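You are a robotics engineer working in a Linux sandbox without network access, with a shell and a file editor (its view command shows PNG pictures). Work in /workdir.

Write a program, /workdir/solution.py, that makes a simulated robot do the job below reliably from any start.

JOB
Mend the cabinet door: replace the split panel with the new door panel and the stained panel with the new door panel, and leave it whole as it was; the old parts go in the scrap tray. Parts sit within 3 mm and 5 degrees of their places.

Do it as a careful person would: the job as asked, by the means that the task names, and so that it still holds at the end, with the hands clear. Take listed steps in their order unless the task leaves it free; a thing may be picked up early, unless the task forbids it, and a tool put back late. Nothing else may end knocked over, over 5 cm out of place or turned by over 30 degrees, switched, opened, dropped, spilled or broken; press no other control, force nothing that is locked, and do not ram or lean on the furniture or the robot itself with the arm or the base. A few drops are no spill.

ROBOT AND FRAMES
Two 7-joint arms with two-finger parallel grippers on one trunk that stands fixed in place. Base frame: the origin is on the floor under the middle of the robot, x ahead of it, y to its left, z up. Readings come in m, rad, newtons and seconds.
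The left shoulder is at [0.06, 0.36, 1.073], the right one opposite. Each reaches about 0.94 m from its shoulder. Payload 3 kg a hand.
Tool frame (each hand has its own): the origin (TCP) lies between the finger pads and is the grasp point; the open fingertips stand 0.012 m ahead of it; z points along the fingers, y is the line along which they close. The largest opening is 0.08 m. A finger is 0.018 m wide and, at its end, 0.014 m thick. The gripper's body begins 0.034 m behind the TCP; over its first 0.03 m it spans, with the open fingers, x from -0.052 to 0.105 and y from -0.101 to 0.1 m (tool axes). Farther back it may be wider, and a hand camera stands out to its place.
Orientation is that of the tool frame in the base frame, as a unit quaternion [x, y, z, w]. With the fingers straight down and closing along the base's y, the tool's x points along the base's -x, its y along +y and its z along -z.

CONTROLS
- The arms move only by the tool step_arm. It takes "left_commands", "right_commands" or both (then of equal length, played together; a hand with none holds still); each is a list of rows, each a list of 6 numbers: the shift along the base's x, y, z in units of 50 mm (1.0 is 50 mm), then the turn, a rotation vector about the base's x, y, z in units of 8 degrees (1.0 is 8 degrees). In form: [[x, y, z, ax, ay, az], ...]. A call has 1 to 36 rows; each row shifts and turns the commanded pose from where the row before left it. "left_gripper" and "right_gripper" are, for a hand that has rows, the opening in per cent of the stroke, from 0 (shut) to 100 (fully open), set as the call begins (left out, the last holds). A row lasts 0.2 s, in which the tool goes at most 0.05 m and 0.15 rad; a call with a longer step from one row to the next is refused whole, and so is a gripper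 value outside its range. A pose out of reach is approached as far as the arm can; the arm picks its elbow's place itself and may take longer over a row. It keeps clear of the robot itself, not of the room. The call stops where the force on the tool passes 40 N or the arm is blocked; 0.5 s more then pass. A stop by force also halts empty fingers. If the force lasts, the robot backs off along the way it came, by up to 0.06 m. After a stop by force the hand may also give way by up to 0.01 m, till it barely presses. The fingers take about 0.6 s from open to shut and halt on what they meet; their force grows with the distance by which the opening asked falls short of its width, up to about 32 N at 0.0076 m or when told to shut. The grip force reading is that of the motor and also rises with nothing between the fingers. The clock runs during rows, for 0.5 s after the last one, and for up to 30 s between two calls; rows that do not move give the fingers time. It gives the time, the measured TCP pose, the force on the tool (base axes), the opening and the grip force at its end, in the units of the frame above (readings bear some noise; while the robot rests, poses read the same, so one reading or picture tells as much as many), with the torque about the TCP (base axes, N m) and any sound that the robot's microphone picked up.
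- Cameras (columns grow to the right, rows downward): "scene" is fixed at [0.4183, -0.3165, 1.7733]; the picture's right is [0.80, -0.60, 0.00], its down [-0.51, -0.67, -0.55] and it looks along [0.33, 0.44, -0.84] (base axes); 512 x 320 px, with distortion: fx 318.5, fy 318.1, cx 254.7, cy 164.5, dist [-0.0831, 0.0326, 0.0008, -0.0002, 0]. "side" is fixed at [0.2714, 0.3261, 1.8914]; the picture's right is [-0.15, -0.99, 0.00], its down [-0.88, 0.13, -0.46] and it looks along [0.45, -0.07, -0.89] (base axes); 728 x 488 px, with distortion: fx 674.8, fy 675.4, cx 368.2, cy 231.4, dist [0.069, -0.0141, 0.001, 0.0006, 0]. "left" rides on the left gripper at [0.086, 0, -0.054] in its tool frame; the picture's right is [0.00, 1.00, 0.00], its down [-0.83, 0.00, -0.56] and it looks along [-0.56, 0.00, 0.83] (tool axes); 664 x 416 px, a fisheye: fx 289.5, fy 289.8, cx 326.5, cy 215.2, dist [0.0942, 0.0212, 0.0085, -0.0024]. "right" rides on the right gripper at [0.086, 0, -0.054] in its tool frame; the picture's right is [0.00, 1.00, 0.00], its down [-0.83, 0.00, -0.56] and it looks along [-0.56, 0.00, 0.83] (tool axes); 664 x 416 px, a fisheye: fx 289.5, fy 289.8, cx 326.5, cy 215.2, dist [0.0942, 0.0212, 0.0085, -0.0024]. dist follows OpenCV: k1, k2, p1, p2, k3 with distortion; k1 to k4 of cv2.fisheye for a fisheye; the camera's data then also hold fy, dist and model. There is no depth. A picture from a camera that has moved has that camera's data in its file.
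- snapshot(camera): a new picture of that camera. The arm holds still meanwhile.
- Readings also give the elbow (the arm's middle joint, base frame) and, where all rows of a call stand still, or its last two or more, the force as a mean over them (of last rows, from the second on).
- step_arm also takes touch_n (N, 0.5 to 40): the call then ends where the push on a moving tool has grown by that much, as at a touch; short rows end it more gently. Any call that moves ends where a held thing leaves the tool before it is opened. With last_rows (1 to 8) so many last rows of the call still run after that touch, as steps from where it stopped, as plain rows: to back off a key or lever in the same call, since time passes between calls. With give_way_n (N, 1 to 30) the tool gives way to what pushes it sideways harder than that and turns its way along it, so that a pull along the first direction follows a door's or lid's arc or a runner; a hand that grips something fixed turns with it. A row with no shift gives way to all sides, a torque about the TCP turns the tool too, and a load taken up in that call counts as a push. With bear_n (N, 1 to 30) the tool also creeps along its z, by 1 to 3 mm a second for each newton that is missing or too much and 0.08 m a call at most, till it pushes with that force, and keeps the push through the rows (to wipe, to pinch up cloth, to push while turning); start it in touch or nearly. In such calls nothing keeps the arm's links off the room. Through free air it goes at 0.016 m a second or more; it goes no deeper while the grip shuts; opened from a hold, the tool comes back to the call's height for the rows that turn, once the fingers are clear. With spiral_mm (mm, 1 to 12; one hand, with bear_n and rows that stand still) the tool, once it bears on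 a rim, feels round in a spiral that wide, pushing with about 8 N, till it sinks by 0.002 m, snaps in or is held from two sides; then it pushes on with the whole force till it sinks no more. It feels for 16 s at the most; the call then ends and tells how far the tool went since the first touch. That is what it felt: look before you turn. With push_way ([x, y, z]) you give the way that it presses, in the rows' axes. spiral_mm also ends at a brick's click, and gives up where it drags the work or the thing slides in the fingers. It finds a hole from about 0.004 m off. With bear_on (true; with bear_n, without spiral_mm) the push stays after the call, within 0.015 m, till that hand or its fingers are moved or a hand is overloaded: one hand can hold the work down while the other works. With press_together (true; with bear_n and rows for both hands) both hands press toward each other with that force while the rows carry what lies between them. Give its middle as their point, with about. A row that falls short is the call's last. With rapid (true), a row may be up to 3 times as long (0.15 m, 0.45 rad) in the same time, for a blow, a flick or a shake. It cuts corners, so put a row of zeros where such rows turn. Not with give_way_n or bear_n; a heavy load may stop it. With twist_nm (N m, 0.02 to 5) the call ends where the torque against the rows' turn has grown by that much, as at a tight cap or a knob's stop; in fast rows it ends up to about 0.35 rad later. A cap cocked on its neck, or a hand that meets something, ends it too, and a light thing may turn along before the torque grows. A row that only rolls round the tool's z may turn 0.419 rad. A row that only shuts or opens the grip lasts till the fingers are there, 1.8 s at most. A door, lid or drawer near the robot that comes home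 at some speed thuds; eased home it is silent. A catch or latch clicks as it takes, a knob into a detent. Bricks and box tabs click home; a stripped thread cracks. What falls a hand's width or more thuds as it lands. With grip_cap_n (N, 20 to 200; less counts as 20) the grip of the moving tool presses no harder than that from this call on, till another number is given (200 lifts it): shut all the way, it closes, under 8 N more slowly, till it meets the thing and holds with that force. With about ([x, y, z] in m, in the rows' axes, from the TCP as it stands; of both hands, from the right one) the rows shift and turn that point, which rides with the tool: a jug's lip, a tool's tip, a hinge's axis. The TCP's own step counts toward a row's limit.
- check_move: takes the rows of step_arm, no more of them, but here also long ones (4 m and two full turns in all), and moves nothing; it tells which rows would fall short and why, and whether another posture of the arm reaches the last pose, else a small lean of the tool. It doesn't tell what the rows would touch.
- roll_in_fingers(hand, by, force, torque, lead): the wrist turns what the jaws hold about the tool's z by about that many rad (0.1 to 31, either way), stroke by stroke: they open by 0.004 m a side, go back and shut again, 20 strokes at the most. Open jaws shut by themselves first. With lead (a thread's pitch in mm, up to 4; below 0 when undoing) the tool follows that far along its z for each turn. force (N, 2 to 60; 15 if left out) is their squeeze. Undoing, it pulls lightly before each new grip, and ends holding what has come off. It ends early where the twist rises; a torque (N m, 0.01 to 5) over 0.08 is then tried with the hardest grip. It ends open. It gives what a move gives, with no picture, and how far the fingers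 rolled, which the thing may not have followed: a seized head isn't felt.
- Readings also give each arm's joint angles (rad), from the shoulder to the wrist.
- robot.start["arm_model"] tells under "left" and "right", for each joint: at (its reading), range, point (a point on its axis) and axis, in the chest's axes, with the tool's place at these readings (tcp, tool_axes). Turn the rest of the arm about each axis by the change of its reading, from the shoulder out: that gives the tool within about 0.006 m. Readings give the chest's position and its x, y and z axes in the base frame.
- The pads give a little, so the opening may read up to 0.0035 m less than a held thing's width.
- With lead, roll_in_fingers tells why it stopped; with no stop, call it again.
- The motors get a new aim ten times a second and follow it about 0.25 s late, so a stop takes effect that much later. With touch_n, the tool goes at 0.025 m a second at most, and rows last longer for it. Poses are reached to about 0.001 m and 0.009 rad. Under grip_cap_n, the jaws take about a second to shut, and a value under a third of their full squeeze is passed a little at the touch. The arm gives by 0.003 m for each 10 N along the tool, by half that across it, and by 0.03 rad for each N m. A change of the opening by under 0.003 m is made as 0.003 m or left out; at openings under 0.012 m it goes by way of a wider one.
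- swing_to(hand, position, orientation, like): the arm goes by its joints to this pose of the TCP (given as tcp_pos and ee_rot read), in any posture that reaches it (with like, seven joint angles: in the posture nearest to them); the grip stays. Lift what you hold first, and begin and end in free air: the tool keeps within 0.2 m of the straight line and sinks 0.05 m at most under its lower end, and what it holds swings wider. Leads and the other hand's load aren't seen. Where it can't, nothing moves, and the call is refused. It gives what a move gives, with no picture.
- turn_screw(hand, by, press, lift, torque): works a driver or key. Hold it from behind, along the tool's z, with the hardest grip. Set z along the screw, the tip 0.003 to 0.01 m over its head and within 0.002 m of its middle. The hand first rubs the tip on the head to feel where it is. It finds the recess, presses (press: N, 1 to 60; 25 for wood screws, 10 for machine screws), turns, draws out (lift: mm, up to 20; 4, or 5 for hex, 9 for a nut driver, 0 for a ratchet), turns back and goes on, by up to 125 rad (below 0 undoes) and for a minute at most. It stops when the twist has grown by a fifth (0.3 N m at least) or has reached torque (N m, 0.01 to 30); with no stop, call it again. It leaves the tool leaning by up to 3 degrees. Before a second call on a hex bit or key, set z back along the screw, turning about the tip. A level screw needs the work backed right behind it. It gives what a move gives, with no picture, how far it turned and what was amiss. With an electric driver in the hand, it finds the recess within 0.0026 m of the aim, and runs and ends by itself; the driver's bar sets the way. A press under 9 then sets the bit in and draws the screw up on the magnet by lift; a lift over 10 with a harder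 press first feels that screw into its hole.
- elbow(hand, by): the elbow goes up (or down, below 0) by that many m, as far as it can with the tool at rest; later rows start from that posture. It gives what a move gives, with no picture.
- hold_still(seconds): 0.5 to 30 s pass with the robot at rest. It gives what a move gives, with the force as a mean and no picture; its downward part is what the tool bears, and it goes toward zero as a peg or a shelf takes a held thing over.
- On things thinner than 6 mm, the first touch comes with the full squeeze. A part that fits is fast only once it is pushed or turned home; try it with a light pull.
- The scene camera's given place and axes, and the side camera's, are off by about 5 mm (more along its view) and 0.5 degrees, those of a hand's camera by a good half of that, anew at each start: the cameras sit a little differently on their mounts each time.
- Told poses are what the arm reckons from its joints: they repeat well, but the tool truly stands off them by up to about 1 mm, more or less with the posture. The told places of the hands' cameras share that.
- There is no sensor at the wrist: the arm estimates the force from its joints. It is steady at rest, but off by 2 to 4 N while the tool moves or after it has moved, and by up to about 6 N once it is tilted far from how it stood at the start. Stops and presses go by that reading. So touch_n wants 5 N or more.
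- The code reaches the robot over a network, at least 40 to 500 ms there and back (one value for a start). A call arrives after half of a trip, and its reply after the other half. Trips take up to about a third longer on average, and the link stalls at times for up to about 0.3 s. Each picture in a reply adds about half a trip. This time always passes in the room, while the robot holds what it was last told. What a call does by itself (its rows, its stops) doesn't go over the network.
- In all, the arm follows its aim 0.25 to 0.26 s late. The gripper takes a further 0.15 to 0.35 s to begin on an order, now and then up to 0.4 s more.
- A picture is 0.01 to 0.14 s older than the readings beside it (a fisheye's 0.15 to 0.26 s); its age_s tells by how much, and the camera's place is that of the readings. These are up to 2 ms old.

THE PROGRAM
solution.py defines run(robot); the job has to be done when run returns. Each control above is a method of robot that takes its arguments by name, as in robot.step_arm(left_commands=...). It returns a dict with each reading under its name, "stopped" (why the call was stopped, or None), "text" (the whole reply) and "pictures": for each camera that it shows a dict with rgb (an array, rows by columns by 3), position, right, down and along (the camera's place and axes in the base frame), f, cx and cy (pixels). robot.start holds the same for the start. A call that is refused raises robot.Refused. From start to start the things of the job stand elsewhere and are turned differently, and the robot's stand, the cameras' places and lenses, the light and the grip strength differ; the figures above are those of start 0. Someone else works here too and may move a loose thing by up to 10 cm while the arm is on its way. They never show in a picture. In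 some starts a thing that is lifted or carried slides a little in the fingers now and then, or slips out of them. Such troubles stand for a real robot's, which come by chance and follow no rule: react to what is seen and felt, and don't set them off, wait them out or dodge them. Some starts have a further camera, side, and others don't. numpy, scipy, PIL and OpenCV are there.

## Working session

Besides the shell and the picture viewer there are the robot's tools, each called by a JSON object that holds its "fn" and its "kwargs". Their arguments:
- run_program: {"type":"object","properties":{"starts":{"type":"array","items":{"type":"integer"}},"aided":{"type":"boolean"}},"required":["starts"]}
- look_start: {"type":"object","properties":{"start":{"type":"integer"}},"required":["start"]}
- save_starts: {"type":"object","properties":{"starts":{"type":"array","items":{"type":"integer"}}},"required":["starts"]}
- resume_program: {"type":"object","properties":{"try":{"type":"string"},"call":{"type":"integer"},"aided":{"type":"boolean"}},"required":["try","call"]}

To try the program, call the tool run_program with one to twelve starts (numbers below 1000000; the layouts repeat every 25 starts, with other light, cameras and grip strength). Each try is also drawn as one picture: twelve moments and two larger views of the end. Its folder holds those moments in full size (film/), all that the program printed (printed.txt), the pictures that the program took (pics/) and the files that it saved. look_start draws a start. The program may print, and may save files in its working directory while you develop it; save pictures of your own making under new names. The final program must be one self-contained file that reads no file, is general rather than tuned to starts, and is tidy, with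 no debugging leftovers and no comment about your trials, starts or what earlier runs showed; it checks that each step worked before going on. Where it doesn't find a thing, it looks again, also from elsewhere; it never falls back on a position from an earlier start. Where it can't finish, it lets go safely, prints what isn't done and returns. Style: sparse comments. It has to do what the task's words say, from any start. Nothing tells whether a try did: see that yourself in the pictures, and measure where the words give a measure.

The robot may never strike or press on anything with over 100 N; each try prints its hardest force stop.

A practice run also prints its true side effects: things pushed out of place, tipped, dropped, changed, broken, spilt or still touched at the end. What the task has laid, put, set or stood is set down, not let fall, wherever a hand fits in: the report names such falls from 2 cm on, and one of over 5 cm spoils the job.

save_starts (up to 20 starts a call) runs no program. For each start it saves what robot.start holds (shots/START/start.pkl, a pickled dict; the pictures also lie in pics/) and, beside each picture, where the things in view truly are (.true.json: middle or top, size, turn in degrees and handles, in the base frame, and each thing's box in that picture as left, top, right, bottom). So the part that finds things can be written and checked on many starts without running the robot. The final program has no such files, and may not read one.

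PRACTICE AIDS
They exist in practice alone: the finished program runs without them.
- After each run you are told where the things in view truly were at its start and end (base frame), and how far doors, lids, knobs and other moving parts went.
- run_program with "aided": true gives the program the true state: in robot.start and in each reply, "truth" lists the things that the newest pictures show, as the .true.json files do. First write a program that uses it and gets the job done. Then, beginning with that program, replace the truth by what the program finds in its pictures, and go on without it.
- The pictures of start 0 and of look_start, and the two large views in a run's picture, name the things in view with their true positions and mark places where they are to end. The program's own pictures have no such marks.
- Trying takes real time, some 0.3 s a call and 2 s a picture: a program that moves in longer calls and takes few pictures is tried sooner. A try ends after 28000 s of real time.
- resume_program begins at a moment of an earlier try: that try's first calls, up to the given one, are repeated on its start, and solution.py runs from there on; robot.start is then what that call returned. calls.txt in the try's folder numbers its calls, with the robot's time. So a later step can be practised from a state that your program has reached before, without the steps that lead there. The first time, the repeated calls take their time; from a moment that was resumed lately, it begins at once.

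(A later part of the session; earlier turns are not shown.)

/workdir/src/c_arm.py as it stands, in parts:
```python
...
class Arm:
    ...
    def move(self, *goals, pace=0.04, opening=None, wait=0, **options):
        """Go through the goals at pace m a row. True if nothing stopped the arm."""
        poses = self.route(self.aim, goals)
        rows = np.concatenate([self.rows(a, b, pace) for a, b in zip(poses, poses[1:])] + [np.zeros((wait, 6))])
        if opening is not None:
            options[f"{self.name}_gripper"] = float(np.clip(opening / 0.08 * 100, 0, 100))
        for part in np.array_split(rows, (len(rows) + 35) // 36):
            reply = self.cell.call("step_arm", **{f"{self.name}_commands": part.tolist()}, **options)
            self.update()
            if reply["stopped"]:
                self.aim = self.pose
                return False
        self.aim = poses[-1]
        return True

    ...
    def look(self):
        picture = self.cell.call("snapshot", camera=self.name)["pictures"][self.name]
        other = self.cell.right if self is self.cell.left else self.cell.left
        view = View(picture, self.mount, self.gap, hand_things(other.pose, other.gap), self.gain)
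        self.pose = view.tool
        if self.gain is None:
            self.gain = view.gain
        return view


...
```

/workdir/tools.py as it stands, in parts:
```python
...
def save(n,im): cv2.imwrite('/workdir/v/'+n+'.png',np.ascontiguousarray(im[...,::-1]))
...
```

```bash
cd /workdir && cat src/a_geom.py; ls runs/081_start141 runs/081_start141/film; ls runs/081_start141/pics | wc -l; ls runs/081_start152/pics | head -80
```

```text
"""Mend the panelled cabinet door.

The left arm draws the pegs, lifts the top rail off, swaps the damaged panels and closes
the door again. The right hand serves as a second camera, and fetches an old panel that has
fallen on its side of the bench. Every part is located by fitting its outline to the hand
cameras' pictures.
"""
from contextlib import suppress
from heapq import heappop, heappush
from itertools import product, takewhile

import cv2
import numpy as np
from scipy.ndimage import minimum_filter
from scipy.spatial import ConvexHull
from scipy.spatial.transform import Rotation


class Trouble(Exception):
    """A step that cannot be carried out."""


class Miss(Trouble):
    """A step that went wrong and may be tried again."""


# ---------------------------------------------------------------- geometry

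def shift(x=0.0, y=0.0, z=0.0):
    T = np.eye(4)
    T[:3, 3] = x, y, z
    return T


def turn(axis, degrees):
    T = np.eye(4)
    T[:3, :3] = Rotation.from_euler(axis, degrees, degrees=True).as_matrix()
    return T


def nudge(six):
    T = shift(*six[:3])
    T[:3, :3] = Rotation.from_rotvec(six[3:]).as_matrix()
    return T


def six_of(T):
    return np.r_[T[:3, 3], Rotation.from_matrix(T[:3, :3]).as_rotvec()]


def carry(T, points):
    return np.asarray(points, float) @ T[:3, :3].T + T[:3, 3]


def unit(v):
    return v / (np.linalg.norm(v, axis=-1, keepdims=True) + 1e-12)


def level(T):
    """The nearest pose whose z points straight up."""
    return shift(*T[:3, 3]) @ turn("z", np.degrees(np.arctan2(T[1, 0] - T[0, 1], T[0, 0] + T[1, 1])))


def raised(T, by):
    return shift(z=by) @ T


def blend(A, B, share):
    T = A @ nudge(np.r_[0, 0, 0, share * six_of(inv(A) @ B)[3:]])
    T[:3, 3] += share * (B[:3, 3] - A[:3, 3])
    return T


def apart(A, B):
    """Distance in m and angle in degrees between two poses."""
    d = six_of(inv(A) @ B)
    return np.linalg.norm(d[:3]), np.degrees(np.linalg.norm(d[3:]))


def wiggle(start, goal, first, second):
    """Poses from start to goal, three times round an ellipse with the two given half axes."""
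    turns = np.linspace(0, 6 * np.pi, 23)[1:-1]
    return [shift(*np.cos(a) * np.array(first) + np.sin(a) * np.array(second)) @ blend(start, goal, a / (6 * np.pi))
            for a in turns] + [goal]


def lattice(*axes):
    return np.array(list(product(*[np.atleast_1d(a) for a in axes])), float)


inv = np.linalg.inv


class Solid:
    """A convex body of one colour."""

    def __init__(self, corners, colour, spacing=0.004):
        self.corners, self.colour = np.asarray(corners, float), colour
        hull = ConvexHull(self.corners)
        self.planes = np.unique(hull.equations.round(7), axis=0)
        self.middle = self.corners.mean(0)
        self.radius = np.linalg.norm(self.corners - self.middle, axis=1).max()
        rows = []
        for i, others in enumerate(hull.neighbors):
            for j in others[others > i]:
                m, n = hull.equations[[i, j], :3]
                if m @ n < 0.9999:
                    a, b = self.corners[np.intersect1d(hull.simplices[i], hull.simplices[j])]
                    count = int(np.ceil(np.linalg.norm(b - a) / spacing))
                    rows += [[a + (b - a) * (k + 0.5) / count, unit(b - a), m, n] for k in range(count)]
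        self.edges = np.array(rows)

    def outside(self, points):
        return (points @ self.planes[:, :3].T + self.planes[:, 3]).max(-1)

    def hit(self, origin, rays):
        slope = rays @ self.planes[:, :3].T
        t = -(self.planes[:, :3] @ origin + self.planes[:, 3]) / np.where(slope == 0, 1e-12, slope)
        enter = np.where(slope < 0, t, 0).max(1)
        return np.where((0 < enter) & (enter < np.where(slope >= 0, t, np.inf).min(1)), enter, np.inf)


def box(x, y, z, colour, spacing=0.004):
    spans = [(-s, s) if np.isscalar(s) else s for s in (x, y, z)]
    return Solid(lattice(*spans), colour, spacing)


def lathe(profile, colour):
    angles = np.arange(12) * np.pi / 6 + np.pi / 12
    return Solid([(x, r * np.cos(a), r * np.sin(a)) for x, r in profile for a in angles], colour, 0.002)


class Thing:
    """Solids at a pose, which follows the base that they rest on."""

    def __init__(self, solids, local, base=None):
        self.solids, self.local, self.base = solids, local, base

    @property
    def pose(self):
        return self.local if self.base is None else self.base.pose @ self.local

    @pose.setter
    def pose(self, pose):
        self.local = pose if self.base is None else inv(self.base.pose) @ pose

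    def rest_on(self, base):
        self.base, self.pose = base, self.pose

    def points(self):
        return carry(self.pose, np.concatenate([s.corners for s in self.solids]))


def room(movers, things):
    """The narrowest gap between two groups of things, up to 5 cm."""
    least = 0.05
    for a, b in product(movers, things):
        into_b = inv(b.pose) @ a.pose
        for s, t in product(a.solids, b.solids):
            if (t.outside(carry(into_b, s.middle)) - s.radius < least
                    and s.outside(carry(inv(into_b), t.middle)) - t.radius < least):
                least = min(least, t.outside(carry(into_b, s.edges[:, 0])).min(),
                            s.outside(carry(inv(into_b), t.edges[:, 0])).min())
    return least


def gaps(things, points):
    """How far each point lies outside some things."""
    return np.min([s.outside(carry(inv(t.pose), points)) for t in things for s in t.solids], 0)


def room_among(things, points):
    return gaps(things, points).min(initial=0.05)


# The parts' own axes: x through the door (away from the robot), y along it, z up.
SIDES = (1, -1)
PITCH = 0.1013
TABLE_Z = -0.102
RAIL_SEAT = shift(z=0.069)
PANEL_SEATS = [shift(0, k * PITCH, -0.0005) for k in (1, 0, -1)]
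PEG_SEATS = [shift(-0.0105, s * 0.159, 0.069) for s in SIDES]
PANEL_HALF = np.array([0.006, 0.043, 0.0545])
RAIL_HALF = np.array([0.0105, 0.18, 0.0205])
PEG_REST = 0.0074

CHEEKS = [(0.0035, 0.0105), (-0.0105, -0.0035)]
FRAME = ([box(c, (s * 0.138, s * 0.18), (-0.09, 0.0893), "red") for c in CHEEKS for s in SIDES]
         + [box(c, (s * 0.0367, s * 0.0647), (-0.048, 0.0473), "red") for c in CHEEKS for s in SIDES]
         + [box(c, 0.138, (-0.09, -0.048), "red") for c in CHEEKS]
         + [box(0.0035, (s * 0.145, s * 0.18), (-0.09, 0.048), "red") for s in SIDES]
         + [box(0.0033, (s * 0.0437, s * 0.0577), (-0.054, 0.0533), "red") for s in SIDES]
         + [box(0.0035, 0.145, (-0.09, -0.055), "red")])
JIG = ([box(0.052, 0.2, (TABLE_Z, -0.09), "jig", 0.01)]
       + [box(0.048, (s * 0.095, s * 0.2), (-0.09, -0.06), "jig", 0.01) for s in SIDES])
RAIL = ([box(0.0105, 0.138, 0.0205, "red")]
        + [box(0.0033, (s * 0.145, s * 0.18), 0.0205, "red", 0.003) for s in SIDES]
        + [box(0.0033, 0.145, (-0.014, 0.0205), "red")])
PANEL = [box(0.003, 0.043, 0.0545, "pale", 0.003),
         Solid(np.r_[lattice((-0.003, 0.003), (-0.031, 0.031), (-0.0425, 0.0425)),
                     lattice((-0.006, 0.006), (-0.025, 0.025), (-0.0365, 0.0365))], "pale")]
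PEG = [lathe([(-0.0195, 0.0044), (-0.0155, 0.0077), (-0.0007, 0.0077), (0, 0.007)], "brown"),
       lathe([(0, 0.004), (0.0185, 0.004), (0.0205, 0.003)], "brown")]
STAND = [box(x, 0.055, (0, 0.048), "tan") for x in ((-0.055, -0.037), 0.023, (0.037, 0.055))]
STAND_SEATS = [shift(x, 0, 0.0625) for x in (-0.03, 0.03)]
TRAY = ([box((s * 0.082, s * 0.09), 0.108, (0, 0.035), "tray") for s in SIDES]
        + [box(0.09, (s * 0.1, s * 0.108), (0, 0.035), "tray") for s in SIDES]
        + [box(0.09, 0.108, (0, 0.006), "tray")])
TRAY_FLOOR = 0.006
BENCH_EDGE = -0.16
BENCH = [box((BENCH_EDGE, 0.4), 0.8, (-0.05, 0), "bench", 0.02)]

PAD_X, PAD_Z = (-0.0095, 0.0085), (-0.0045, 0.0104)
FINGERS = [[box(PAD_X, (0, s * 0.0092), PAD_Z, "black", 0.002),
            box(PAD_X, (s * 0.0092, s * 0.0145), PAD_Z, "metal"),
            Solid(np.r_[lattice(PAD_X, (s * 0.0092, s * 0.0145), PAD_Z[0]),
                        lattice((-0.0125, 0.0125), (s * 0.018, s * 0.03), -0.034)], "metal")] for s in SIDES]
PALM = [box(0.026, 0.102, (-0.105, -0.034), "metal", 0.008),
        box((-0.052, -0.026), 0.02, (-0.085, -0.044), "metal", 0.008),
        box((0.074, 0.107), 0.014, (-0.085, -0.045), "metal", 0.008),
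        box((0.026, 0.074), 0.008, (-0.1, -0.066), "metal", 0.008),
        box(0.048, 0.048, (-0.26, -0.1), "metal", 0.01)]
# The wrist's axes: x towards the shoulder, z away from the hand.
WRIST = [Solid([(x, y, z) for x, z in ((-0.045, -0.049), (0.11, -0.049), (0.2, 0), (0.2, 0.09), (-0.045, 0.06))
                for y in (-0.06, 0.13)], "metal", 0.02)]
DOWN = turn("y", 180)
CAMERA = shift(0.0862, 0, -0.0541) @ turn("y", -34.25) @ turn("z", 90)


def hand_things(tool, gap):
    return [Thing(f, tool @ shift(y=s * gap / 2)) for f, s in zip(FINGERS, SIDES)] + [Thing(PALM, tool)]


def cast(origin, rays, things):
    """Range and colour of the first solid that each ray meets."""
    ranges, colours = np.full(len(rays), np.inf), np.full(len(rays), "", "U8")
    for thing in things:
        back = inv(thing.pose)
        start, local = carry(back, origin), rays @ back[:3, :3].T
        for solid in thing.solids:
            towards = solid.middle - start
            near = np.flatnonzero(towards @ towards - (local @ towards) ** 2 < solid.radius ** 2)
            t = solid.hit(start, local[near])
            first = t < ranges[near]
            ranges[near[first]], colours[near[first]] = t[first], solid.colour
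    return ranges, colours
runs/081_start141:
calls.txt
film
film.png
pics
printed.txt
solution.py

runs/081_start141/film:
00_0s.png
01_30s.png
02_53s.png
03_80s.png
04_105s.png
05_153s.png
06_183s.png
07_235s.png
08_295s.png
09_393s.png
10_466s.png
11_568s.png
134
000_left.json
000_left.png
000_right.json
000_right.png
000_scene.json
000_scene.png
000_side.json
000_side.png
006_left.json
006_left.png
009_left.json
009_left.png
011_left.json
011_left.png
014_left.json
014_left.png
016_left.json
016_left.png
017_right.json
017_right.png
020_left.json
020_left.png
023_left.json
023_left.png
025_left.json
025_left.png
033_left.json
033_left.png
039_left.json
039_left.png
042_left.json
042_left.png
050_left.json
050_left.png
056_left.json
056_left.png
059_left.json
059_left.png
071_left.json
071_left.png
073_left.json
073_left.png
076_left.json
076_left.png
079_left.json
079_left.png
082_left.json
082_left.png
085_left.json
085_left.png
088_left.json
088_left.png
091_left.json
091_left.png
094_left.json
094_left.png
101_left.json
101_left.png
102_right.json
102_right.png
107_left.json
107_left.png
109_left.json
109_left.png
111_left.json
111_left.png
114_left.json
114_left.png
116_left.json
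116_left.png
119_left.json
119_left.png
121_left.json
121_left.png
126_left.json
126_left.png
128_left.json
128_left.png
131_left.json
131_left.png
```

```bash
cd /workdir && sed -n 112,240p runs/081_start141/calls.txt | tr '\n' ';' | sed 's/step_arm/m/g; s/snapshot/P/g'; python3 - <<'E'
from PIL import Image, ImageDraw
import glob
fs=sorted(glob.glob('runs/081_start141/pics/*_left.png'))
fs=[f for f in fs if 114<=int(f.split('/')[-1][:3])<=140]
print(fs)
W,H=498,312
im=Image.new('RGB',(W*3,H*((len(fs)+2)//3)))
for i,f in enumerate(fs):
    a=Image.open(f).resize((W,H)); ImageDraw.Draw(a).text((3,3),f.split('/')[-1],fill='yellow'); im.paste(a,((i%3)*W,(i//3)*H))
im.save('/tmp/m141.png')
E
```

```text
112 267.6 s P;113 267.8 s P;114 271.2 s m;115 274.0 s m;116 275.2 s m;117 279.4 s m;118 279.4 s P;119 286.2 s m;120 286.3 s P;121 289.4 s m;122 289.5 s P;123 295.3 s m;124 296.2 s m;125 296.3 s P;126 302.4 s m;127 302.4 s P;128 311.1 s m;129 311.2 s P;130 320.8 s m;131 320.9 s P;132 335.0 s m;133 335.1 s P;134 370.4 s m;135 370.5 s P;136 374.0 s m;137 376.6 s m;138 378.3 s m;139 381.1 s m;140 385.7 s m;141 389.1 s m;142 389.1 s P;143 389.3 s P;144 392.7 s m;145 394.5 s m;146 401.0 s m;147 407.6 s m;148 409.8 s m;149 411.7 s m;150 412.7 s m;151 416.4 s m;152 416.5 s P;153 422.7 s m;154 422.8 s P;155 424.7 s m;156 427.3 s m;157 429.0 s m;158 430.8 s m;159 433.9 s m;160 435.6 s m;161 439.0 s m;162 439.1 s P;163 439.2 s P;164 442.6 s m;165 444.6 s m;166 450.4 s m;167 452.5 s m;168 457.3 s m;169 461.8 s m;170 461.9 s P;171 466.2 s m;172 468.2 s m;173 472.1 s m;174 472.1 s P;175 474.8 s m;176 474.8 s P;177 476.4 s m;178 479.1 s m;179 480.9 s m;180 483.7 s m;181 486.0 s m;182 486.1 s P;183 487.5 s m;184 493.1 s m;185 495.4 s m;186 496.1 s m;187 497.7 s m;188 499.6 s m;189 500.6 s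 m;190 500.7 s P;191 501.9 s m;192 504.1 s m;193 507.4 s m;194 509.2 s m;195 510.9 s m;196 511.0 s P;197 516.2 s m;198 516.2 s P;199 517.8 s m;200 520.5 s m;201 522.3 s m;202 523.7 s m;203 526.6 s m;204 527.5 s m;205 527.6 s P;206 529.1 s m;207 534.6 s m;208 536.8 s m;209 537.7 s m;210 539.6 s m;211 541.6 s m;212 542.6 s m;213 542.6 s P;214 544.4 s m;215 546.6 s m;216 549.5 s m;217 551.3 s m;218 553.0 s m;219 553.0 s P;220 555.5 s m;221 555.6 s P;222 556.9 s m;223 557.0 s P;224 558.7 s m;225 558.8 s P;226 560.1 s m;227 560.2 s P;228 561.5 s m;229 561.6 s P;230 563.3 s m;231 563.4 s P;232 564.7 s m;233 564.8 s P;234 565.9 s m;235 566.1 s P;236 568.2 s m;['runs/081_start141/pics/117_left.png', 'runs/081_start141/pics/131_left.png', 'runs/081_start141/pics/133_left.png', 'runs/081_start141/pics/140_left.png']
```

View /tmp/m141.png

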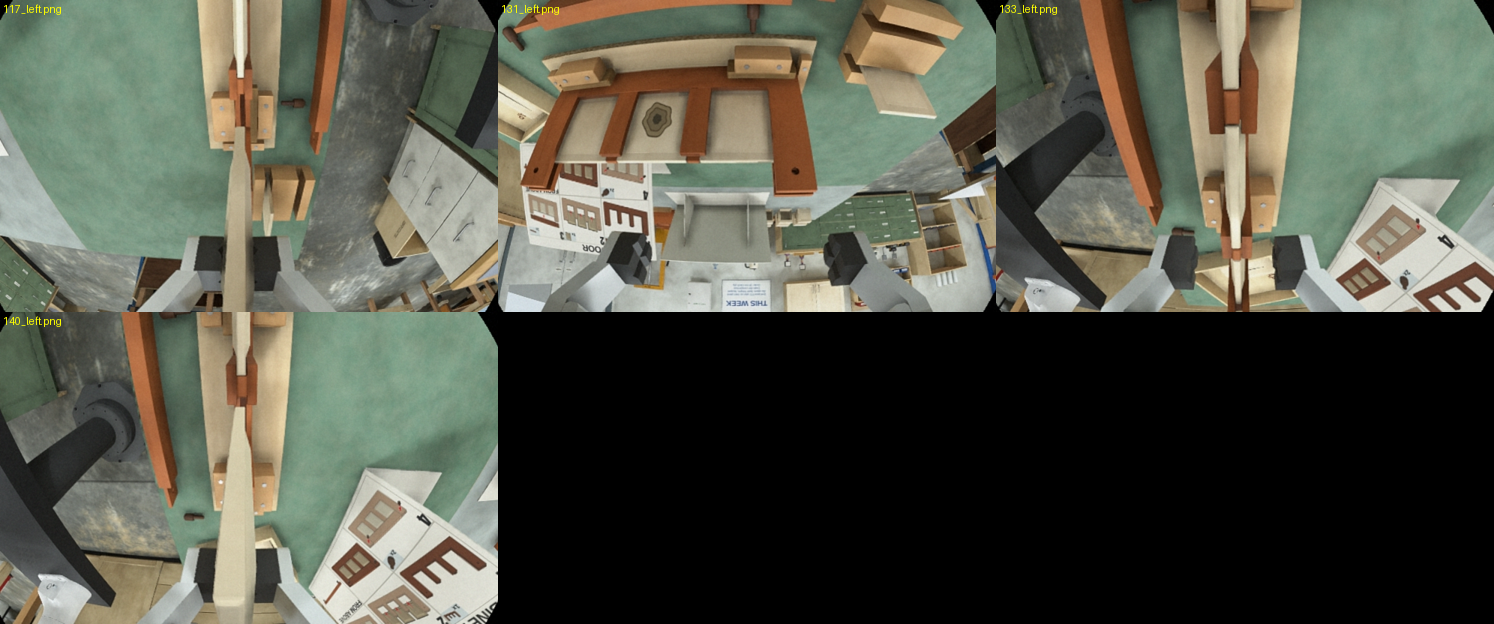

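```bash
cd /workdir && python3 - <<'E'
from PIL import Image, ImageDraw
import glob
fs=sorted(glob.glob('runs/081_start141/pics/*.png'))
fs=[f for f in fs if 141<=int(f.split('/')[-1][:3])][:9]
print(fs)
W,H=498,312
im=Image.new('RGB',(W*3,H*((len(fs)+2)//3)))
for i,f in enumerate(fs):
    a=Image.open(f).resize((W,H)); ImageDraw.Draw(a).text((3,3),f.split('/')[-1],fill='yellow'); im.paste(a,((i%3)*W,(i//3)*H))
im.save('/tmp/m141.png')
E
```

```text
['runs/081_start141/pics/141_right.png', 'runs/081_start141/pics/147_left.png', 'runs/081_start141/pics/149_left.png', 'runs/081_start141/pics/151_left.png', 'runs/081_start141/pics/155_left.png', 'runs/081_start141/pics/157_left.png', 'runs/081_start141/pics/160_left.png', 'runs/081_start141/pics/162_left.png', 'runs/081_start141/pics/165_left.png']
```

View /tmp/m141.png

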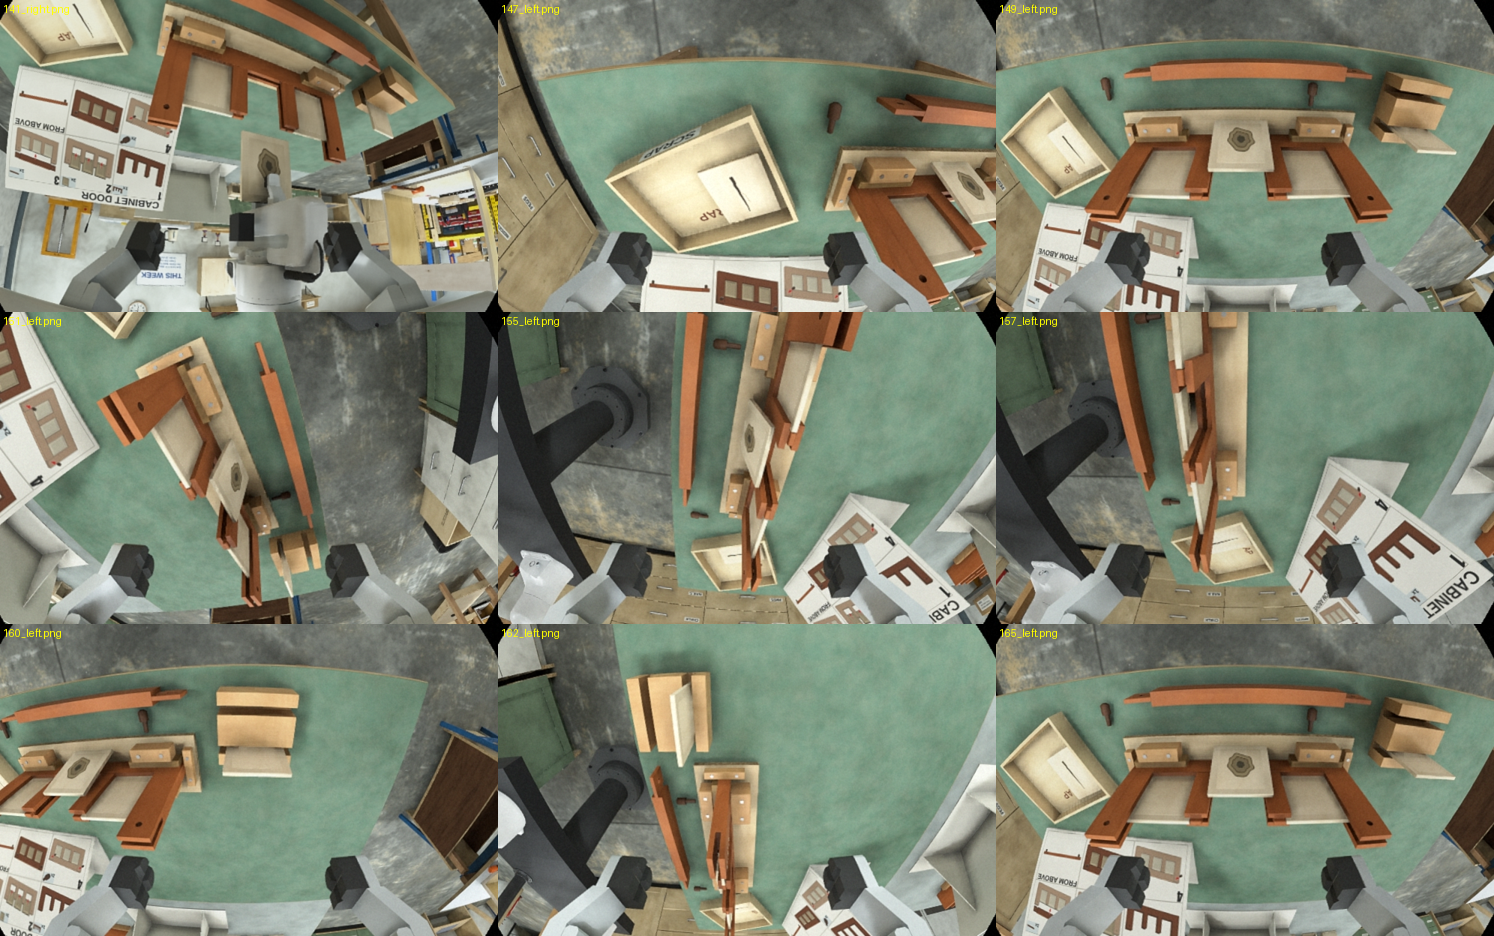

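```bash
cd /workdir; cat src/b_vision.py; cat off.py; cat runs/081_start141/pics/149_left.json
```

```text
# ---------------------------------------------------------------- pictures

BENCH_RGB = np.array([105.0, 127.0, 102.0])
WOODS = ["pale", "jig", "tan", "tray"]
# Backdrops that a colour cannot be told from; "" is the floor.
ALIKE = {"red": ["red", "brown"], "brown": ["red", "brown"],
         "bench": WOODS + ["red", "brown", ""], "pale": WOODS + [""]}
METRIC = np.repeat([0.001, np.pi / 180], 3)


def above(value, limit, width):
    return np.clip(0.5 + (value - limit) / (2 * width), 0, 1)


def likeness(rgb, colour):
    """How much balanced pixels look like a material, from 0 to 1."""
    r, g, b = np.moveaxis(np.log(rgb + 4), -1, 0)
    rg, gb, light = r - g, g - b, rgb[..., 1] / BENCH_RGB[1]
    if colour == "bench":
        return above(-rg, 0.06, 0.04) * above(gb, 0.07, 0.04)
    if colour == "red":
        return above(rg, 0.37, 0.06) * above(gb + 0.4 * np.minimum(light, 1), 0.53, 0.06)
    if colour == "brown":
        shade = np.maximum(0.5 - light, 0)
        return (above(rg + 0.3 * shade, 0.13, 0.06) * above(0.3 * shade - gb, -0.40, 0.06)
                * above(rg - gb + 0.9 * shade, -0.09, 0.05) * above(-light, -0.85, 0.1))
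    if colour == "pale":
        return above(rg, -0.03, 0.04) * above(-rg - gb, -0.5, 0.06) * above(gb, 0.08, 0.05) * above(light, 0.5, 0.1)
    if colour == "tan":
        return above(rg + gb, 0.5, 0.06) * above(-rg, -0.39, 0.05) * above(gb - rg, 0.05, 0.05)
    if colour == "wood":
        return above(rg, -0.03, 0.04) * above(-rg, -0.39, 0.05) * above(gb, 0.08, 0.05) * above(light, 0.45, 0.1)
    if colour == "tray":
        return above(rg, -0.07, 0.04) * above(-rg, -0.24, 0.05) * above(light, 0.6, 0.15)
    return above(-light, -0.62, 0.15) * above(-np.hypot(rg, gb), -0.2, 0.06)


def balance(rgb, gain=None):
    """The gain that gives the bench its usual colour. Without a first guess, the greenest patches count as bench."""
    if gain is None:
        smooth = cv2.GaussianBlur(rgb, (0, 0), 3)
        green = np.log(smooth + 4) @ [-1, 2, -1] - 9 * (smooth[..., 1] < 0.8 * np.median(smooth[..., 1]))
        gain = BENCH_RGB / np.median(smooth[green > np.percentile(green, 94)], axis=0)
    bench = rgb[likeness(rgb * gain, "bench") > 0.9]
    return BENCH_RGB / np.median(bench, axis=0) if len(bench) > 3000 else gain


class View:
    """A hand camera's picture, with both hands as they stood."""

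    def __init__(self, picture, mount, gap, others, gain=None):
        self.picture, self.mount, self.others = picture, mount, others
        self.told = shift(*picture["position"])
        self.told[:3, :3] = Rotation.from_matrix(
            np.column_stack([picture[k] for k in ("right", "down", "along")])).as_matrix()
        self.tool = self.told @ inv(CAMERA)
        self.hands = hand_things(self.tool, gap)
        raw = cv2.GaussianBlur(np.asarray(picture["rgb"], np.float32), (0, 0), 0.7)
        self.size = np.array(raw.shape[1::-1])
        self.gain = balance(raw, gain)
        self.rgb = raw * self.gain.astype(np.float32)
        self.maps = {}

    @property
    def pose(self):
        return self.told @ self.mount.pose

    def _radius(self, angle):
        return angle * np.polyval(np.r_[self.picture["dist"][::-1], 1], angle ** 2)

    def pixels(self, local):
        c = self.picture
        r = np.hypot(local[..., 0], local[..., 1]) + 1e-12
        scale = self._radius(np.minimum(np.arctan2(r, local[..., 2]), 1.5)) / r
        return np.stack([c["cx"] + c["f"] * scale * local[..., 0], c["cy"] + c["fy"] * scale * local[..., 1]], -1)

    def project(self, points):
        return self.pixels(carry(inv(self.pose), points))

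    def rays(self, pixels):
        c = self.picture
        xy = (pixels - [c["cx"], c["cy"]]) / [c["f"], c["fy"]]
        table = np.linspace(0, 1.5, 600)
        angle = np.interp(np.linalg.norm(xy, axis=-1), self._radius(table), table)[..., None]
        return np.concatenate([unit(xy) * np.sin(angle), np.cos(angle)], -1) @ self.pose[:3, :3].T

    def covers(self, pixels, margin=0):
        c = self.picture
        return (((pixels > margin) & (pixels < self.size - 1 - margin)).all(-1)
                & (np.linalg.norm(pixels - [c["cx"], c["cy"]], axis=-1) < 1.15 * c["f"]))

    def sample(self, pixels):
        return cv2.remap(self.rgb, pixels.astype(np.float32), None, cv2.INTER_LINEAR, borderMode=cv2.BORDER_REPLICATE)

    def map(self, colour):
        if colour not in self.maps:
            self.maps[colour] = likeness(self.rgb, colour)
        return self.maps[colour]

    def backdrop(self, things):
        """For every third pixel, the range and the colour of the known thing that it shows."""
        rows, columns = (np.arange(1, n + 2, 3) for n in self.size[::-1])
        found = cast(self.pose[:3, 3], self.rays(lattice(rows, columns)[:, ::-1]), self.hands + self.others + things)
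        return [a.reshape(len(rows), -1) for a in found]

    def outline(self, thing, scene):
        """Points of a thing's visible outline, in its own axes, with their outward normals in the picture."""
        edges = np.concatenate([s.edges for s in thing.solids])
        eye = carry(inv(thing.pose), self.pose[:3, 3])
        facing = np.einsum("nkj,nj->nk", edges[:, 2:], eye - edges[:, 0]) > 0
        edges = edges[facing[:, 0] != facing[:, 1]]
        at, ahead, out = (self.project(carry(thing.pose, edges[:, 0] + d))
                          for d in (0, 1e-4 * edges[:, 1], 1e-4 * (edges[:, 2] + edges[:, 3])))
        normals = unit(ahead - at)[:, ::-1] * [1, -1]
        normals *= np.sign(np.sum(normals * (out - at), 1))[:, None]
        keep = self.covers(at, 4)
        points, at, normals = edges[keep, 0], at[keep], normals[keep]
        things = [t for t in self.hands + self.others + scene if t is not thing] + [thing]
        rays = self.rays(np.r_[at - 1.5 * normals, at + 2 * normals, at + 0.3 * normals])
        ranges, colours = (a.reshape(3, -1) for a in cast(self.pose[:3, 3], rays, things))
        own, reach = thing.solids[0].colour, np.linalg.norm(points - eye, axis=1)
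        keep = (colours[0] == own) & (colours[1:] != own).all(0) & (ranges[1:] > reach - 0.003).all(0)
        return points[keep], normals[keep]

    def borders(self, pixels, normals, colour, reach):
        """Where, along each normal, the colour ends; and whether such a place was found."""
        steps = np.arange(-reach - 2.5, reach + 2.6, 0.5)
        line = pixels[:, None] + steps[:, None] * normals[:, None]
        aside = 1.2 * normals[:, None, ::-1] * [1, -1]
        rgb = (self.sample(line - aside) + self.sample(line) + self.sample(line + aside)) / 3
        own = likeness(rgb, colour)
        slope = np.linalg.norm(rgb[:, 2:] - rgb[:, :-2], axis=-1)
        before, peak, after = slope[:, 3:-5], slope[:, 4:-4], slope[:, 5:-3]
        change = np.maximum(own[:, 2:-8], own[:, :-10]) - np.minimum(own[:, 8:-2], own[:, 10:])
        if colour == "pale":  # On other pale wood a panel shows by being lighter.
            light = np.log(rgb.sum(-1) + 1)
            change = np.maximum(change, own[:, :-10] * np.clip(4 * (light[:, 2:-8] - light[:, 8:-2]), 0, 0.5))
        strong = np.minimum(4 + 0.1 * rgb[:, 5:-5].mean(-1), 15)
        merit = np.minimum(peak / strong, 1) * change * (peak >= before) * (peak > after) * (peak > 3)
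        best = (merit * np.exp(-0.7 * (steps[5:-5] / reach) ** 2)).argmax(1)
        a, b, c, merit = (m[np.arange(len(best)), best] for m in (before, peak, after, merit))
        return steps[5:-5][best] + 0.25 * np.clip((a - c) / (a - 2 * b + c - 1e-9), -1, 1), merit > 0.15


def fit(pairs, free, scene, reaches=(8, 5, 3, 2, 2)):
    """Move the free things (and camera mounts) till the outlines match the pictures.

    pairs lists (view, thing); free gives each movable a spread (mm and degrees, own axes).
    Returns, for each pair, how many outline points matched and how many were in view.
    """
    movers = list(free)
    first = [m.pose for m in movers]
    spread = np.concatenate([free[m] * METRIC for m in movers])
    x = np.zeros(len(spread))

    def place(x):
        for mover, pose, six in zip(movers, first, (x * spread).reshape(-1, 6)):
            mover.pose = pose @ nudge(six)

    for reach in reaches:
        marks, tally = [], []
        for view, thing in pairs:
            points, normals = view.outline(thing, scene)
            if len(points):
                at = view.project(carry(thing.pose, points))
                offsets, found = view.borders(at, normals, thing.solids[0].colour, reach)
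                marks.append((view, thing, points[found], normals[found], (np.sum(at * normals, 1) + offsets)[found]))
            tally.append((np.sum(found & (abs(offsets) < 1.2)) if len(points) else 0, len(points)))
        if not marks:
            break

        def misses(x):
            place(x)
            return np.concatenate([np.sum(v.project(carry(t.pose, p)) * n, 1) - goal for v, t, p, n, goal in marks])

        miss = misses(x)
        slopes = np.column_stack([(misses(x + d) - miss) / 0.01 if s else 0 * miss
                                  for d, s in zip(0.01 * np.eye(len(x)), spread)])
        step = np.zeros(len(x))
        for scale in (reach, reach / 2, reach / 3, reach / 4):
            weighted = slopes.T / (1 + ((miss + slopes @ step) / scale) ** 2) ** 2 / 2
            step = -np.linalg.solve(weighted @ slopes + np.eye(len(x)), weighted @ miss + x)
        x = x + step
        place(x)
    return np.array(tally)


def agreement(views, limits, pattern, poses):
    """How well the pictures bear a pattern out at each pose, from -1 to 1.

    A pattern lists (points, colour, sign): the points should, or should not, show that colour.
    limits give, for each view and colour, how far off a point may lie and still tell something.
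    """
    scores = []
    normals = poses[:, :3, :3] @ np.linalg.svd(np.concatenate([points for points, _, _ in pattern]))[2][-1]
    for points, colour, sign in pattern:
        world = points @ poses[:, :3, :3].transpose(0, 2, 1) + poses[:, None, :3, 3]
        total, count = 0, 0.15 * len(points)
        for view, limit in zip(views, limits):
            local = carry(inv(view.pose), world)
            pixels = view.pixels(local)
            u, v = np.moveaxis(np.clip(pixels.round(), 0, view.size - 1).astype(int), -1, 0)
            seen = view.covers(pixels) & (np.linalg.norm(local, axis=-1) < limit[colour][v // 3, u // 3])
            if points is not pattern[0][0]:  # Seen edge on, a thing covers its own surroundings.
                seen &= abs(np.sum(normals * unit(poses[:, :3, 3] - view.pose[:3, 3]), 1, keepdims=True)) > 0.25
            total = total + (seen * (2 * view.map(colour)[v, u] - 1)).sum(1)
            count = count + seen.sum(1)
        scores.append(sign * total / count)
    return (np.mean(scores, 0) + np.min(scores, 0)) / 2


def search(views, scene, pattern, spots, turns, spread, floor=0.0, count=3):
    """The best few distinct poses for a pattern, from spots and turns that lie about spread (mm, degrees) apart."""
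    limits = []
    for ranges, colours in (view.backdrop(scene) for view in views):
        limits.append({c: minimum_filter(np.where(np.isin(colours, ALIKE.get(c, WOODS)), 0, ranges + 0.008), 3)
                       for _, c, _ in pattern})

    def rate(pattern, poses):
        sunk = np.maximum(floor - (poses[:, 2, :3] @ pattern[0][0].T).min(1) - poses[:, 2, 3], 0)
        return np.concatenate([agreement(views, limits, pattern, part)
                               for part in np.array_split(poses, len(poses) // 2000 + 1)]) - 20 * sunk

    points, colour, _ = pattern[0]
    poses = np.tile(np.eye(4), (len(spots), 1, 1))
    poses[:, :3, 3] = spots
    scores = rate([(points[np.argsort(np.linalg.norm(points[:, :2], axis=1))[:5]], colour, 1)], poses)
    keep = np.argsort(-scores)[:np.clip(np.sum(scores > -0.6), 1, 120000 // len(turns))]
    poses = (poses[keep, None] @ np.array(turns)).reshape(-1, 4, 4)
    scores = rate(pattern, poses)

    def near(poses, pose, scale):
        off = abs(poses - pose)
        return ((off[..., :3, 3].max(-1) < scale * spread[0] / 1000)
                & (off[..., :3, :3].max((-1, -2)) < scale * np.radians(spread[5])))

    found, chance = [], np.random.default_rng(0)
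    for _ in range(count + 5):
        pose = poses[scores.argmax()]
        scores[near(poses, pose, 1.5)] = -2
        for scale in np.geomspace(0.6, 0.08, 9):
            steps = np.r_[np.zeros((1, 6)), chance.normal(0, scale, (120, 6))] * spread * METRIC
            trials = np.tile(pose, (len(steps), 1, 1))
            trials[:, :3, :3] = Rotation.from_rotvec(steps[:, 3:]).as_matrix() @ pose[:3, :3]
            trials[:, :3, 3] += steps[:, :3]
            trial = rate(pattern, trials)
            pose = trials[trial.argmax()]
        found.append((trial.max(), pose))
    distinct = []
    for score, pose in sorted(found, key=lambda f: -f[0]):
        if score > 0.3 and not any(near(other, pose, 1) for other in distinct):
            distinct.append(pose)
    return distinct[:count]


def mesh(x, y, z):
    return lattice(*[np.linspace(*span) if isinstance(span, tuple) else span for span in (x, y, z)])


def ring(x, y, z, count=9):
    along = np.linspace(-1, 1, count)
    return np.r_[lattice((-x, x), along * y, z), lattice(along * x, (-y, y), z)]


DOOR_PATTERN = [
    (np.r_[mesh(0, (-0.165, 0.165, 12), [-0.068, 0.069]),
           mesh(0, [-0.159, -0.05, 0.05, 0.159], (-0.04, 0.04, 4))], "red", 1),
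    (mesh(0, np.add.outer([-PITCH, 0, PITCH], [-0.02, 0.02]).ravel(), (-0.025, 0.025, 3)), "red", -1),
    (np.r_[mesh(0, [-0.2, 0.2], (-0.06, 0.08, 6)), mesh(0.02, (-0.17, 0.17, 10), 0.108)], "red", -1)]
TRAY_PATTERN = [(np.r_[mesh((-0.06, 0.06, 3), (-0.075, 0.075, 3), 0.01), ring(0.082, 0.1, 0.028, 6)], "tray", 1),
                (ring(0.112, 0.13, 0.02), "bench", 1)]
STAND_PATTERN = [(mesh([-0.047, -0.012, 0.012, 0.047], (-0.047, 0.047, 5), [0.01, 0.042]), "wood", 1),
                 (np.r_[ring(0.075, 0.075, 0.01), ring(0.1, 0.1, 0.01, 5)], "bench", 1)]
PEG_PATTERN = [(np.r_[mesh((-0.015, -0.003, 3), (-0.004, 0.004, 3), 0), mesh((0.004, 0.017, 5), 0, 0)], "brown", 1),
               (np.r_[mesh((-0.016, 0.02, 6), [-0.013, 0.013], 0), mesh((0.012, 0.02, 3), [-0.008, 0.008], 0),
                      mesh([-0.029, 0.028], (-0.005, 0.005, 3), 0)], "brown", -1)]
RAIL_PATTERN = [(mesh(0, (-0.172, 0.172, 25), 0), "red", 1),
                (np.r_[mesh([-0.04, 0.04], (-0.17, 0.17, 6), 0),
                       mesh([-0.004, 0.004], [-0.205, -0.195, 0.195, 0.205], 0)], "red", -1)]
PANEL_PATTERN = [(mesh((-0.048, 0.048, 5), (-0.037, 0.037, 5), 0), "pale", 1), (ring(0.066, 0.054, 0, 6), "bench", 1)]


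def turns(headings, axis="x", angles=(0,), spins=(0,)):
    return [turn("z", h) @ turn(axis, a) @ turn("z", s) for h, a, s in product(headings, angles, spins)]


# For each kind of thing: its pattern, the turns and the spread to search by, and its poses in the pattern's axes.
SEARCHES = [
    (TRAY, TRAY_PATTERN, turns(range(-90, 90, 10)), (15, 15, 0, 0, 0, 10), [np.eye(4)]),
    (STAND, STAND_PATTERN, turns(range(-45, 45, 10)), (15, 15, 0, 0, 0, 10), turns((0, 90))),
    (PEG, PEG_PATTERN, turns(range(0, 360, 20)), (4, 4, 0, 0, 0, 20), [np.eye(4)]),
    (RAIL, RAIL_PATTERN, turns(range(-90, 90, 5), "x", range(-30, 31, 6)), (12, 12, 12, 4, 4, 5),
     turns([0], "y", range(0, 360, 45))),
    (PANEL, PANEL_PATTERN,
     turns(range(0, 180, 15)) + turns(range(0, 360, 20), "y", range(18, 91, 18), range(0, 180, 45)),
     (14, 14, 14, 15, 15, 18), [turn("y", 90)])]


MARKED = 0.03


def blemish(view, panel):
    """How much darker than the wood beside it each spot on a panel's face is."""
    side = np.sign(carry(inv(panel.pose), view.pose[:3, 3])[0])
    face = mesh(0.006 * side, (-0.028, 0.028, 57), (-0.036, 0.036, 73))
    light = view.sample(view.project(carry(panel.pose, face)).reshape(57, 73, 2)).sum(-1) + 1
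    return 1 - light / np.minimum(np.maximum.accumulate(light), np.maximum.accumulate(light[::-1])[::-1])


def marking(view, panel):
    """The share of a panel's face that is blemished."""
    return np.mean(blemish(view, panel) > 0.15)


def resemblance(first, second):
    """How alike two blemishes are, up to 1, whichever way round and if a few millimetres off."""
    first, second = (cv2.GaussianBlur(spots, (0, 0), 1.5) for spots in (first, second))
    return max(cv2.matchTemplate(first, second[6:-6, 6:-6][::i, ::j], cv2.TM_CCOEFF_NORMED).max()
               for i, j in product(SIDES, SIDES))
"offline helpers: load the src parts, rebuild Views from logs, overlay"
import pickle, numpy as np, cv2, os
import tools
from tools import save, grid
def lib(*parts):
    g={}
    src=''.join(open('/workdir/src/'+p).read() for p in parts)
    open('/tmp/lib_src.py','w').write(src)
    exec(compile(src,'/tmp/lib_src.py','exec'),g); return g
def log(run):
    out=[]
    with open(f'/workdir/runs/{run}/log.pkl','rb') as f:
        while True:
            try: out.append(pickle.load(f))
            except EOFError: return out
class Fake:
    def __init__(s,start): s.start=start
def views(G,run,L=None,use_mounts=False):
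    L=L or log(run); cell=G['Cell'](Fake(L[0])); V=[]
    for i,e in enumerate(L):
        if e['control']=='snapshot':
            cell.reply=e; arm=getattr(cell,e['args']['camera']); other=cell.right if arm is cell.left else cell.left; cell.left.update(); cell.right.update(); v=G["View"](e["pictures"][arm.name],arm.mount,arm.gap,G["hand_things"](other.pose,other.gap)); v.n=i+1; v.arm=arm.name; v.tcp=arm.pose; v.gap=arm.gap; v.where=e['where']; v.truth=e.get('truth')
            if use_mounts: v.mount=G['Thing']([],e['mounts'][arm.name=='right'])
            V.append(v)
    return cell,V
def true_scene(G,s):
    T=tools.truth(s%25); sh,turn=G['shift'],G['turn']; Th=G['Thing']
    g=lambda n:[t for t in T if t['name']==n]
    D=sh(0.71,g('door rail')[0]['centre'][1],0.842)
    return D,T
def overlay(G,v,things,scene=(),z=2,crop=None,flip=True,gam=0.8,borders=0):
    im=np.ascontiguousarray((255*np.clip(v.picture['rgb']/255.,0,1)**gam).astype(np.uint8))
    x0,y0,x1,y1=crop or (0,0,im.shape[1],im.shape[0])
    x0,y0=max(int(x0),0),max(int(y0),0); x1,y1=int(x1),int(y1)
    im=np.pad(im,((0,600),(0,600),(0,0)))[y0:y1,x0:x1]
    im=cv2.resize(im,None,fx=z,fy=z,interpolation=cv2.INTER_CUBIC)
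    cols=[(255,255,0),(0,255,255),(255,0,255),(0,0,255),(255,128,0),(0,255,0)]
    for k,t in enumerate(things):
        p,n=v.outline(t,list(scene))
        if not len(p): continue
        at=v.project(G['carry'](t.pose,p))
        for q in at: cv2.circle(im,tuple(int(round(c*16)) for c in ((q-[x0,y0]+.5)*z-.5)),16,cols[k%6],-1,cv2.LINE_AA,4)
        if borders:
            o,f=v.borders(at,n,t.solids[0].colour,borders)
            for q in (at+o[:,None]*n)[f]: cv2.circle(im,tuple(int(round(c*16)) for c in ((q-[x0,y0]+.5)*z-.5)),12,(255,0,0),-1,cv2.LINE_AA,4)
    return np.ascontiguousarray(im[::-1,::-1]) if flip else im
def truth_things(G,s):
    T=tools.truth(s%25); sh,turn,Th=G['shift'],G['turn'],G['Thing']
    g=lambda n:[t for t in T if t['name']==n]
    D=sh(0.71,g('door rail')[0]['centre'][1],0.842)
    new=[t for t in g('door panel') if t['centre'][2]<0.82]
    c=np.mean([t['centre'] for t in new],0)
    S=sh(c[0],c[1],0.74)@turn('z',new[0]['yaw']+90)
    t=g('scrap tray inside')[0]; Y=sh(t['top'][0],t['top'][1],0.74)@turn('z',t['yaw']+90)
    W=dict(frame=Th(G['FRAME'],D),jig=Th(G['JIG'],D),rail=Th(G['RAIL'],D@G['RAIL_SEAT']),stand=Th(G['STAND'],S),tray=Th(G['TRAY'],Y))
    for i,p in enumerate(G['PANEL_SEATS']): W['p%d'%i]=Th(G['PANEL'],D@p)
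    for i,p in enumerate(G['PEG_SEATS']): W['g%d'%i]=Th(G['PEG'],D@p)
    for i,p in enumerate(G['STAND_SEATS']): W['n%d'%i]=Th(G['PANEL'],S@p)
    return W
def zoom(G,v,P,things,scene=(),r=66,size=450,borders=0):
    c=np.clip(v.project(np.asarray(P,float)).round(),r,[664-r,416-r])
    im=overlay(G,v,things,scene,z=size/(2*r),crop=(c[0]-r,c[1]-r,c[0]+r,c[1]+r),borders=borders)[:size,:size]
    return np.pad(im,((0,size-im.shape[0]),(0,size-im.shape[1]),(0,0)))
ALL=('a_geom.py','b_vision.py','c_arm.py','dbg.py','d_scene.py','e_hand.py','e2_fallen.py','f_job.py')
def job(s,G=None):
    G=G or lib(*ALL); G['note']=lambda *a: None
    J=G['Job'](Fake(tools.start(s%25))); W=truth_things(G,s)
    J.door=J.frame.pose=W['frame'].pose; J.tray.pose=W['tray'].pose; J.stand.pose=W['stand'].pose
    J.things+=[J.tray,J.stand]+J.spares
    return G,J
class Stop(Exception): pass
class Replay:
    "feeds the logged replies back, whatever is asked; stops at call `upto` or when the kind of call differs"
    class Refused(Exception): pass
    def __init__(s,run,upto=10**6):
        s.L=log(run); s.n=0; s.upto=upto; s.start=tools.start(int(run.split('start')[1])%25)
    def _next(s,c):
        if s.n>=min(len(s.L),s.upto): raise Stop(s.n)
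        if s.L[s.n]['control']!=c:
            if c=='step_arm': return s.L[s.n-1]
            s.n+=1; return s._next(c)
        s.n+=1; return s.L[s.n-1]
    def step_arm(s,**a): return s._next('step_arm')
    def snapshot(s,**a): return s._next('snapshot')
    def swing_to(s,**a): return s._next('swing_to') if s.L[s.n]['control']=='swing_to' else s.L[s.n]
def replay(run,upto=10**6,hooks={},own=True,notes=None):
    "own: use the run's own solution.py. hooks: {method: f(G,J,R,orig,*args)}"
    if own:
        G={}; src=open(f'/workdir/runs/{run}/solution.py').read(); exec(compile(src,f'/workdir/runs/{run}/solution.py','exec'),G)
    else: G=lib(*ALL)
    if '_call' in G: G['Cell'].call=G['_call']
    R=Replay(run,upto); G['note']=(lambda *a: print('#%d'%R.n,*a)) if notes else (lambda *a: None)
    J=G['Job'](R)
    for k,f in hooks.items():
        setattr(J,k,(lambda f,o: lambda *a,**kw: f(G,J,R,o,*a,**kw))(f,getattr(J,k)))
    try: J.mend()
    except (Stop,G['Trouble']) as e: print('replay ended',repr(e))
    return G,J,R
def state(run,call):
    "the program's belief right after the given call (just before the next one), as a literal"
    G,J,R=replay(run,upto=call)
    A=[J.frame,J.rail,*J.pegs,*J.panels,J.tray,J.stand,*J.spares]
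    ix=lambda b: None if b is None else 'arm' if b is J.arm else [i for i,t in enumerate(A) if t is b][0]
    return dict(things=[(t.local.tolist(),ix(t.base)) for t in A],known=[t in J.things for t in A],gap=J.held_gap,door=J.door.tolist(),held=ix(J.held),
                mounts=[a.mount.pose.tolist() for a in (J.arm,J.eye)])
def job_at(run,call,G=None):
    "a Job of the present code with the belief that an earlier run had at a call"
    S=state(run,call); G=G or lib(*ALL); G['note']=lambda *a: print(*a)
    L=log(run); J=G['Job'](Fake({**L[0],**[e for e in L[:call] if e['control']!='snapshot'][-1]}))
    A=[J.frame,J.rail,*J.pegs,*J.panels,J.tray,J.stand,*J.spares]
    get=lambda i: None if i is None else J.arm if i=='arm' else A[i]
    for t,(l,b) in zip(A,S['things']): t.local,t.base=np.array(l),get(b)
    J.door=np.array(S['door']); J.held=get(S['held']); J.things=[J.things[1]]+[t for t,k in zip(A,S['known']) if k]; J.held_gap=S['gap']
    for a,m in zip((J.arm,J.eye),S['mounts']): a.mount.pose=np.array(m)
    if 'blemish' in G:
        v=[v for v in views(G,run,L,True)[1] if any(w.startswith('find_damage') for w in v.where)][-1]
        J.blemishes={p:G['blemish'](v,G['Thing'](G['PANEL'],J.door@s)) for p,s in zip(J.panels,G['PANEL_SEATS'])}
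    return G,J
def plan_map(G,J,ways=()):
    im=np.zeros((400,900,3),np.uint8); px=lambda q:(int((1.1-q[1])*550),int((1.15-q[0])*550))
    for q in np.r_[J.clutter,J.beyond]: cv2.circle(im,px(q),2,(255,255,255) if q[2]>.76 else (80,80,255),-1)
    for th,col in [(t,(255,160,0)) for t in J.things]+[(t,(0,255,0)) for t in ways]:
        for so in th.solids: cv2.polylines(im,[cv2.convexHull(np.array([px(q) for q in G['carry'](th.pose,so.corners)]))],True,col,1)
    return im
def replay_exp(run,upto=10**6,own=True,notes=True):
    "replay an exp.py run; returns (G, J)"
    src=open(f'/workdir/runs/{run}/solution.py').read(); G={}
    if own: exec(compile(src,f'/workdir/runs/{run}/solution.py','exec'),G)
    else: G=lib(*ALL); exec(src[src.index('\nSTATE = '):],G)
    G['Cell'].call=G['_call']; R=Replay(run,upto); R.start={**R.start,**R.L[0]}
    G['note']=(lambda *a: print('#%d'%R.n,*a)) if notes else (lambda *a: None)
    got=[]; body=G['body']; G['body']=lambda J:(got.append(J),body(J))
    try: G['run'](R)
    except (Stop,G['Trouble']) as e: print('replay ended',repr(e))
    return G,got[0]
def hunt_views(G,J,run,which=None):
    "the hunt's views of a run, for a Job J that holds the belief"
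    L=log(run); out=[]; last=None
    for i,e in enumerate(L):
        if e['control']!='snapshot': last=e
        elif any(w.startswith('hunt') for w in e['where']):
            J.cell.reply={**J.cell.reply,**last}; J.cell.left.update(); J.cell.right.update()
            arm=getattr(J.cell,e['args']['camera']); other=J.cell.right if arm is J.cell.left else J.cell.left
            out.append(G['View'](e['pictures'][arm.name],arm.mount,arm.gap,G['hand_things'](other.pose,other.gap)))
    return out
{"position": [0.5229, 0.289, 1.093], "right": [-0.0068, 1.0, -0.0008], "down": [0.8258, 0.006, 0.564], "along": [0.564, 0.0033, -0.8258], "f": 289.5, "cx": 326.5, "cy": 215.2, "fy": 289.8, "dist": [0.0942, 0.0212, 0.0085, -0.0024], "model": "fisheye", "age_s": 0.175}
```

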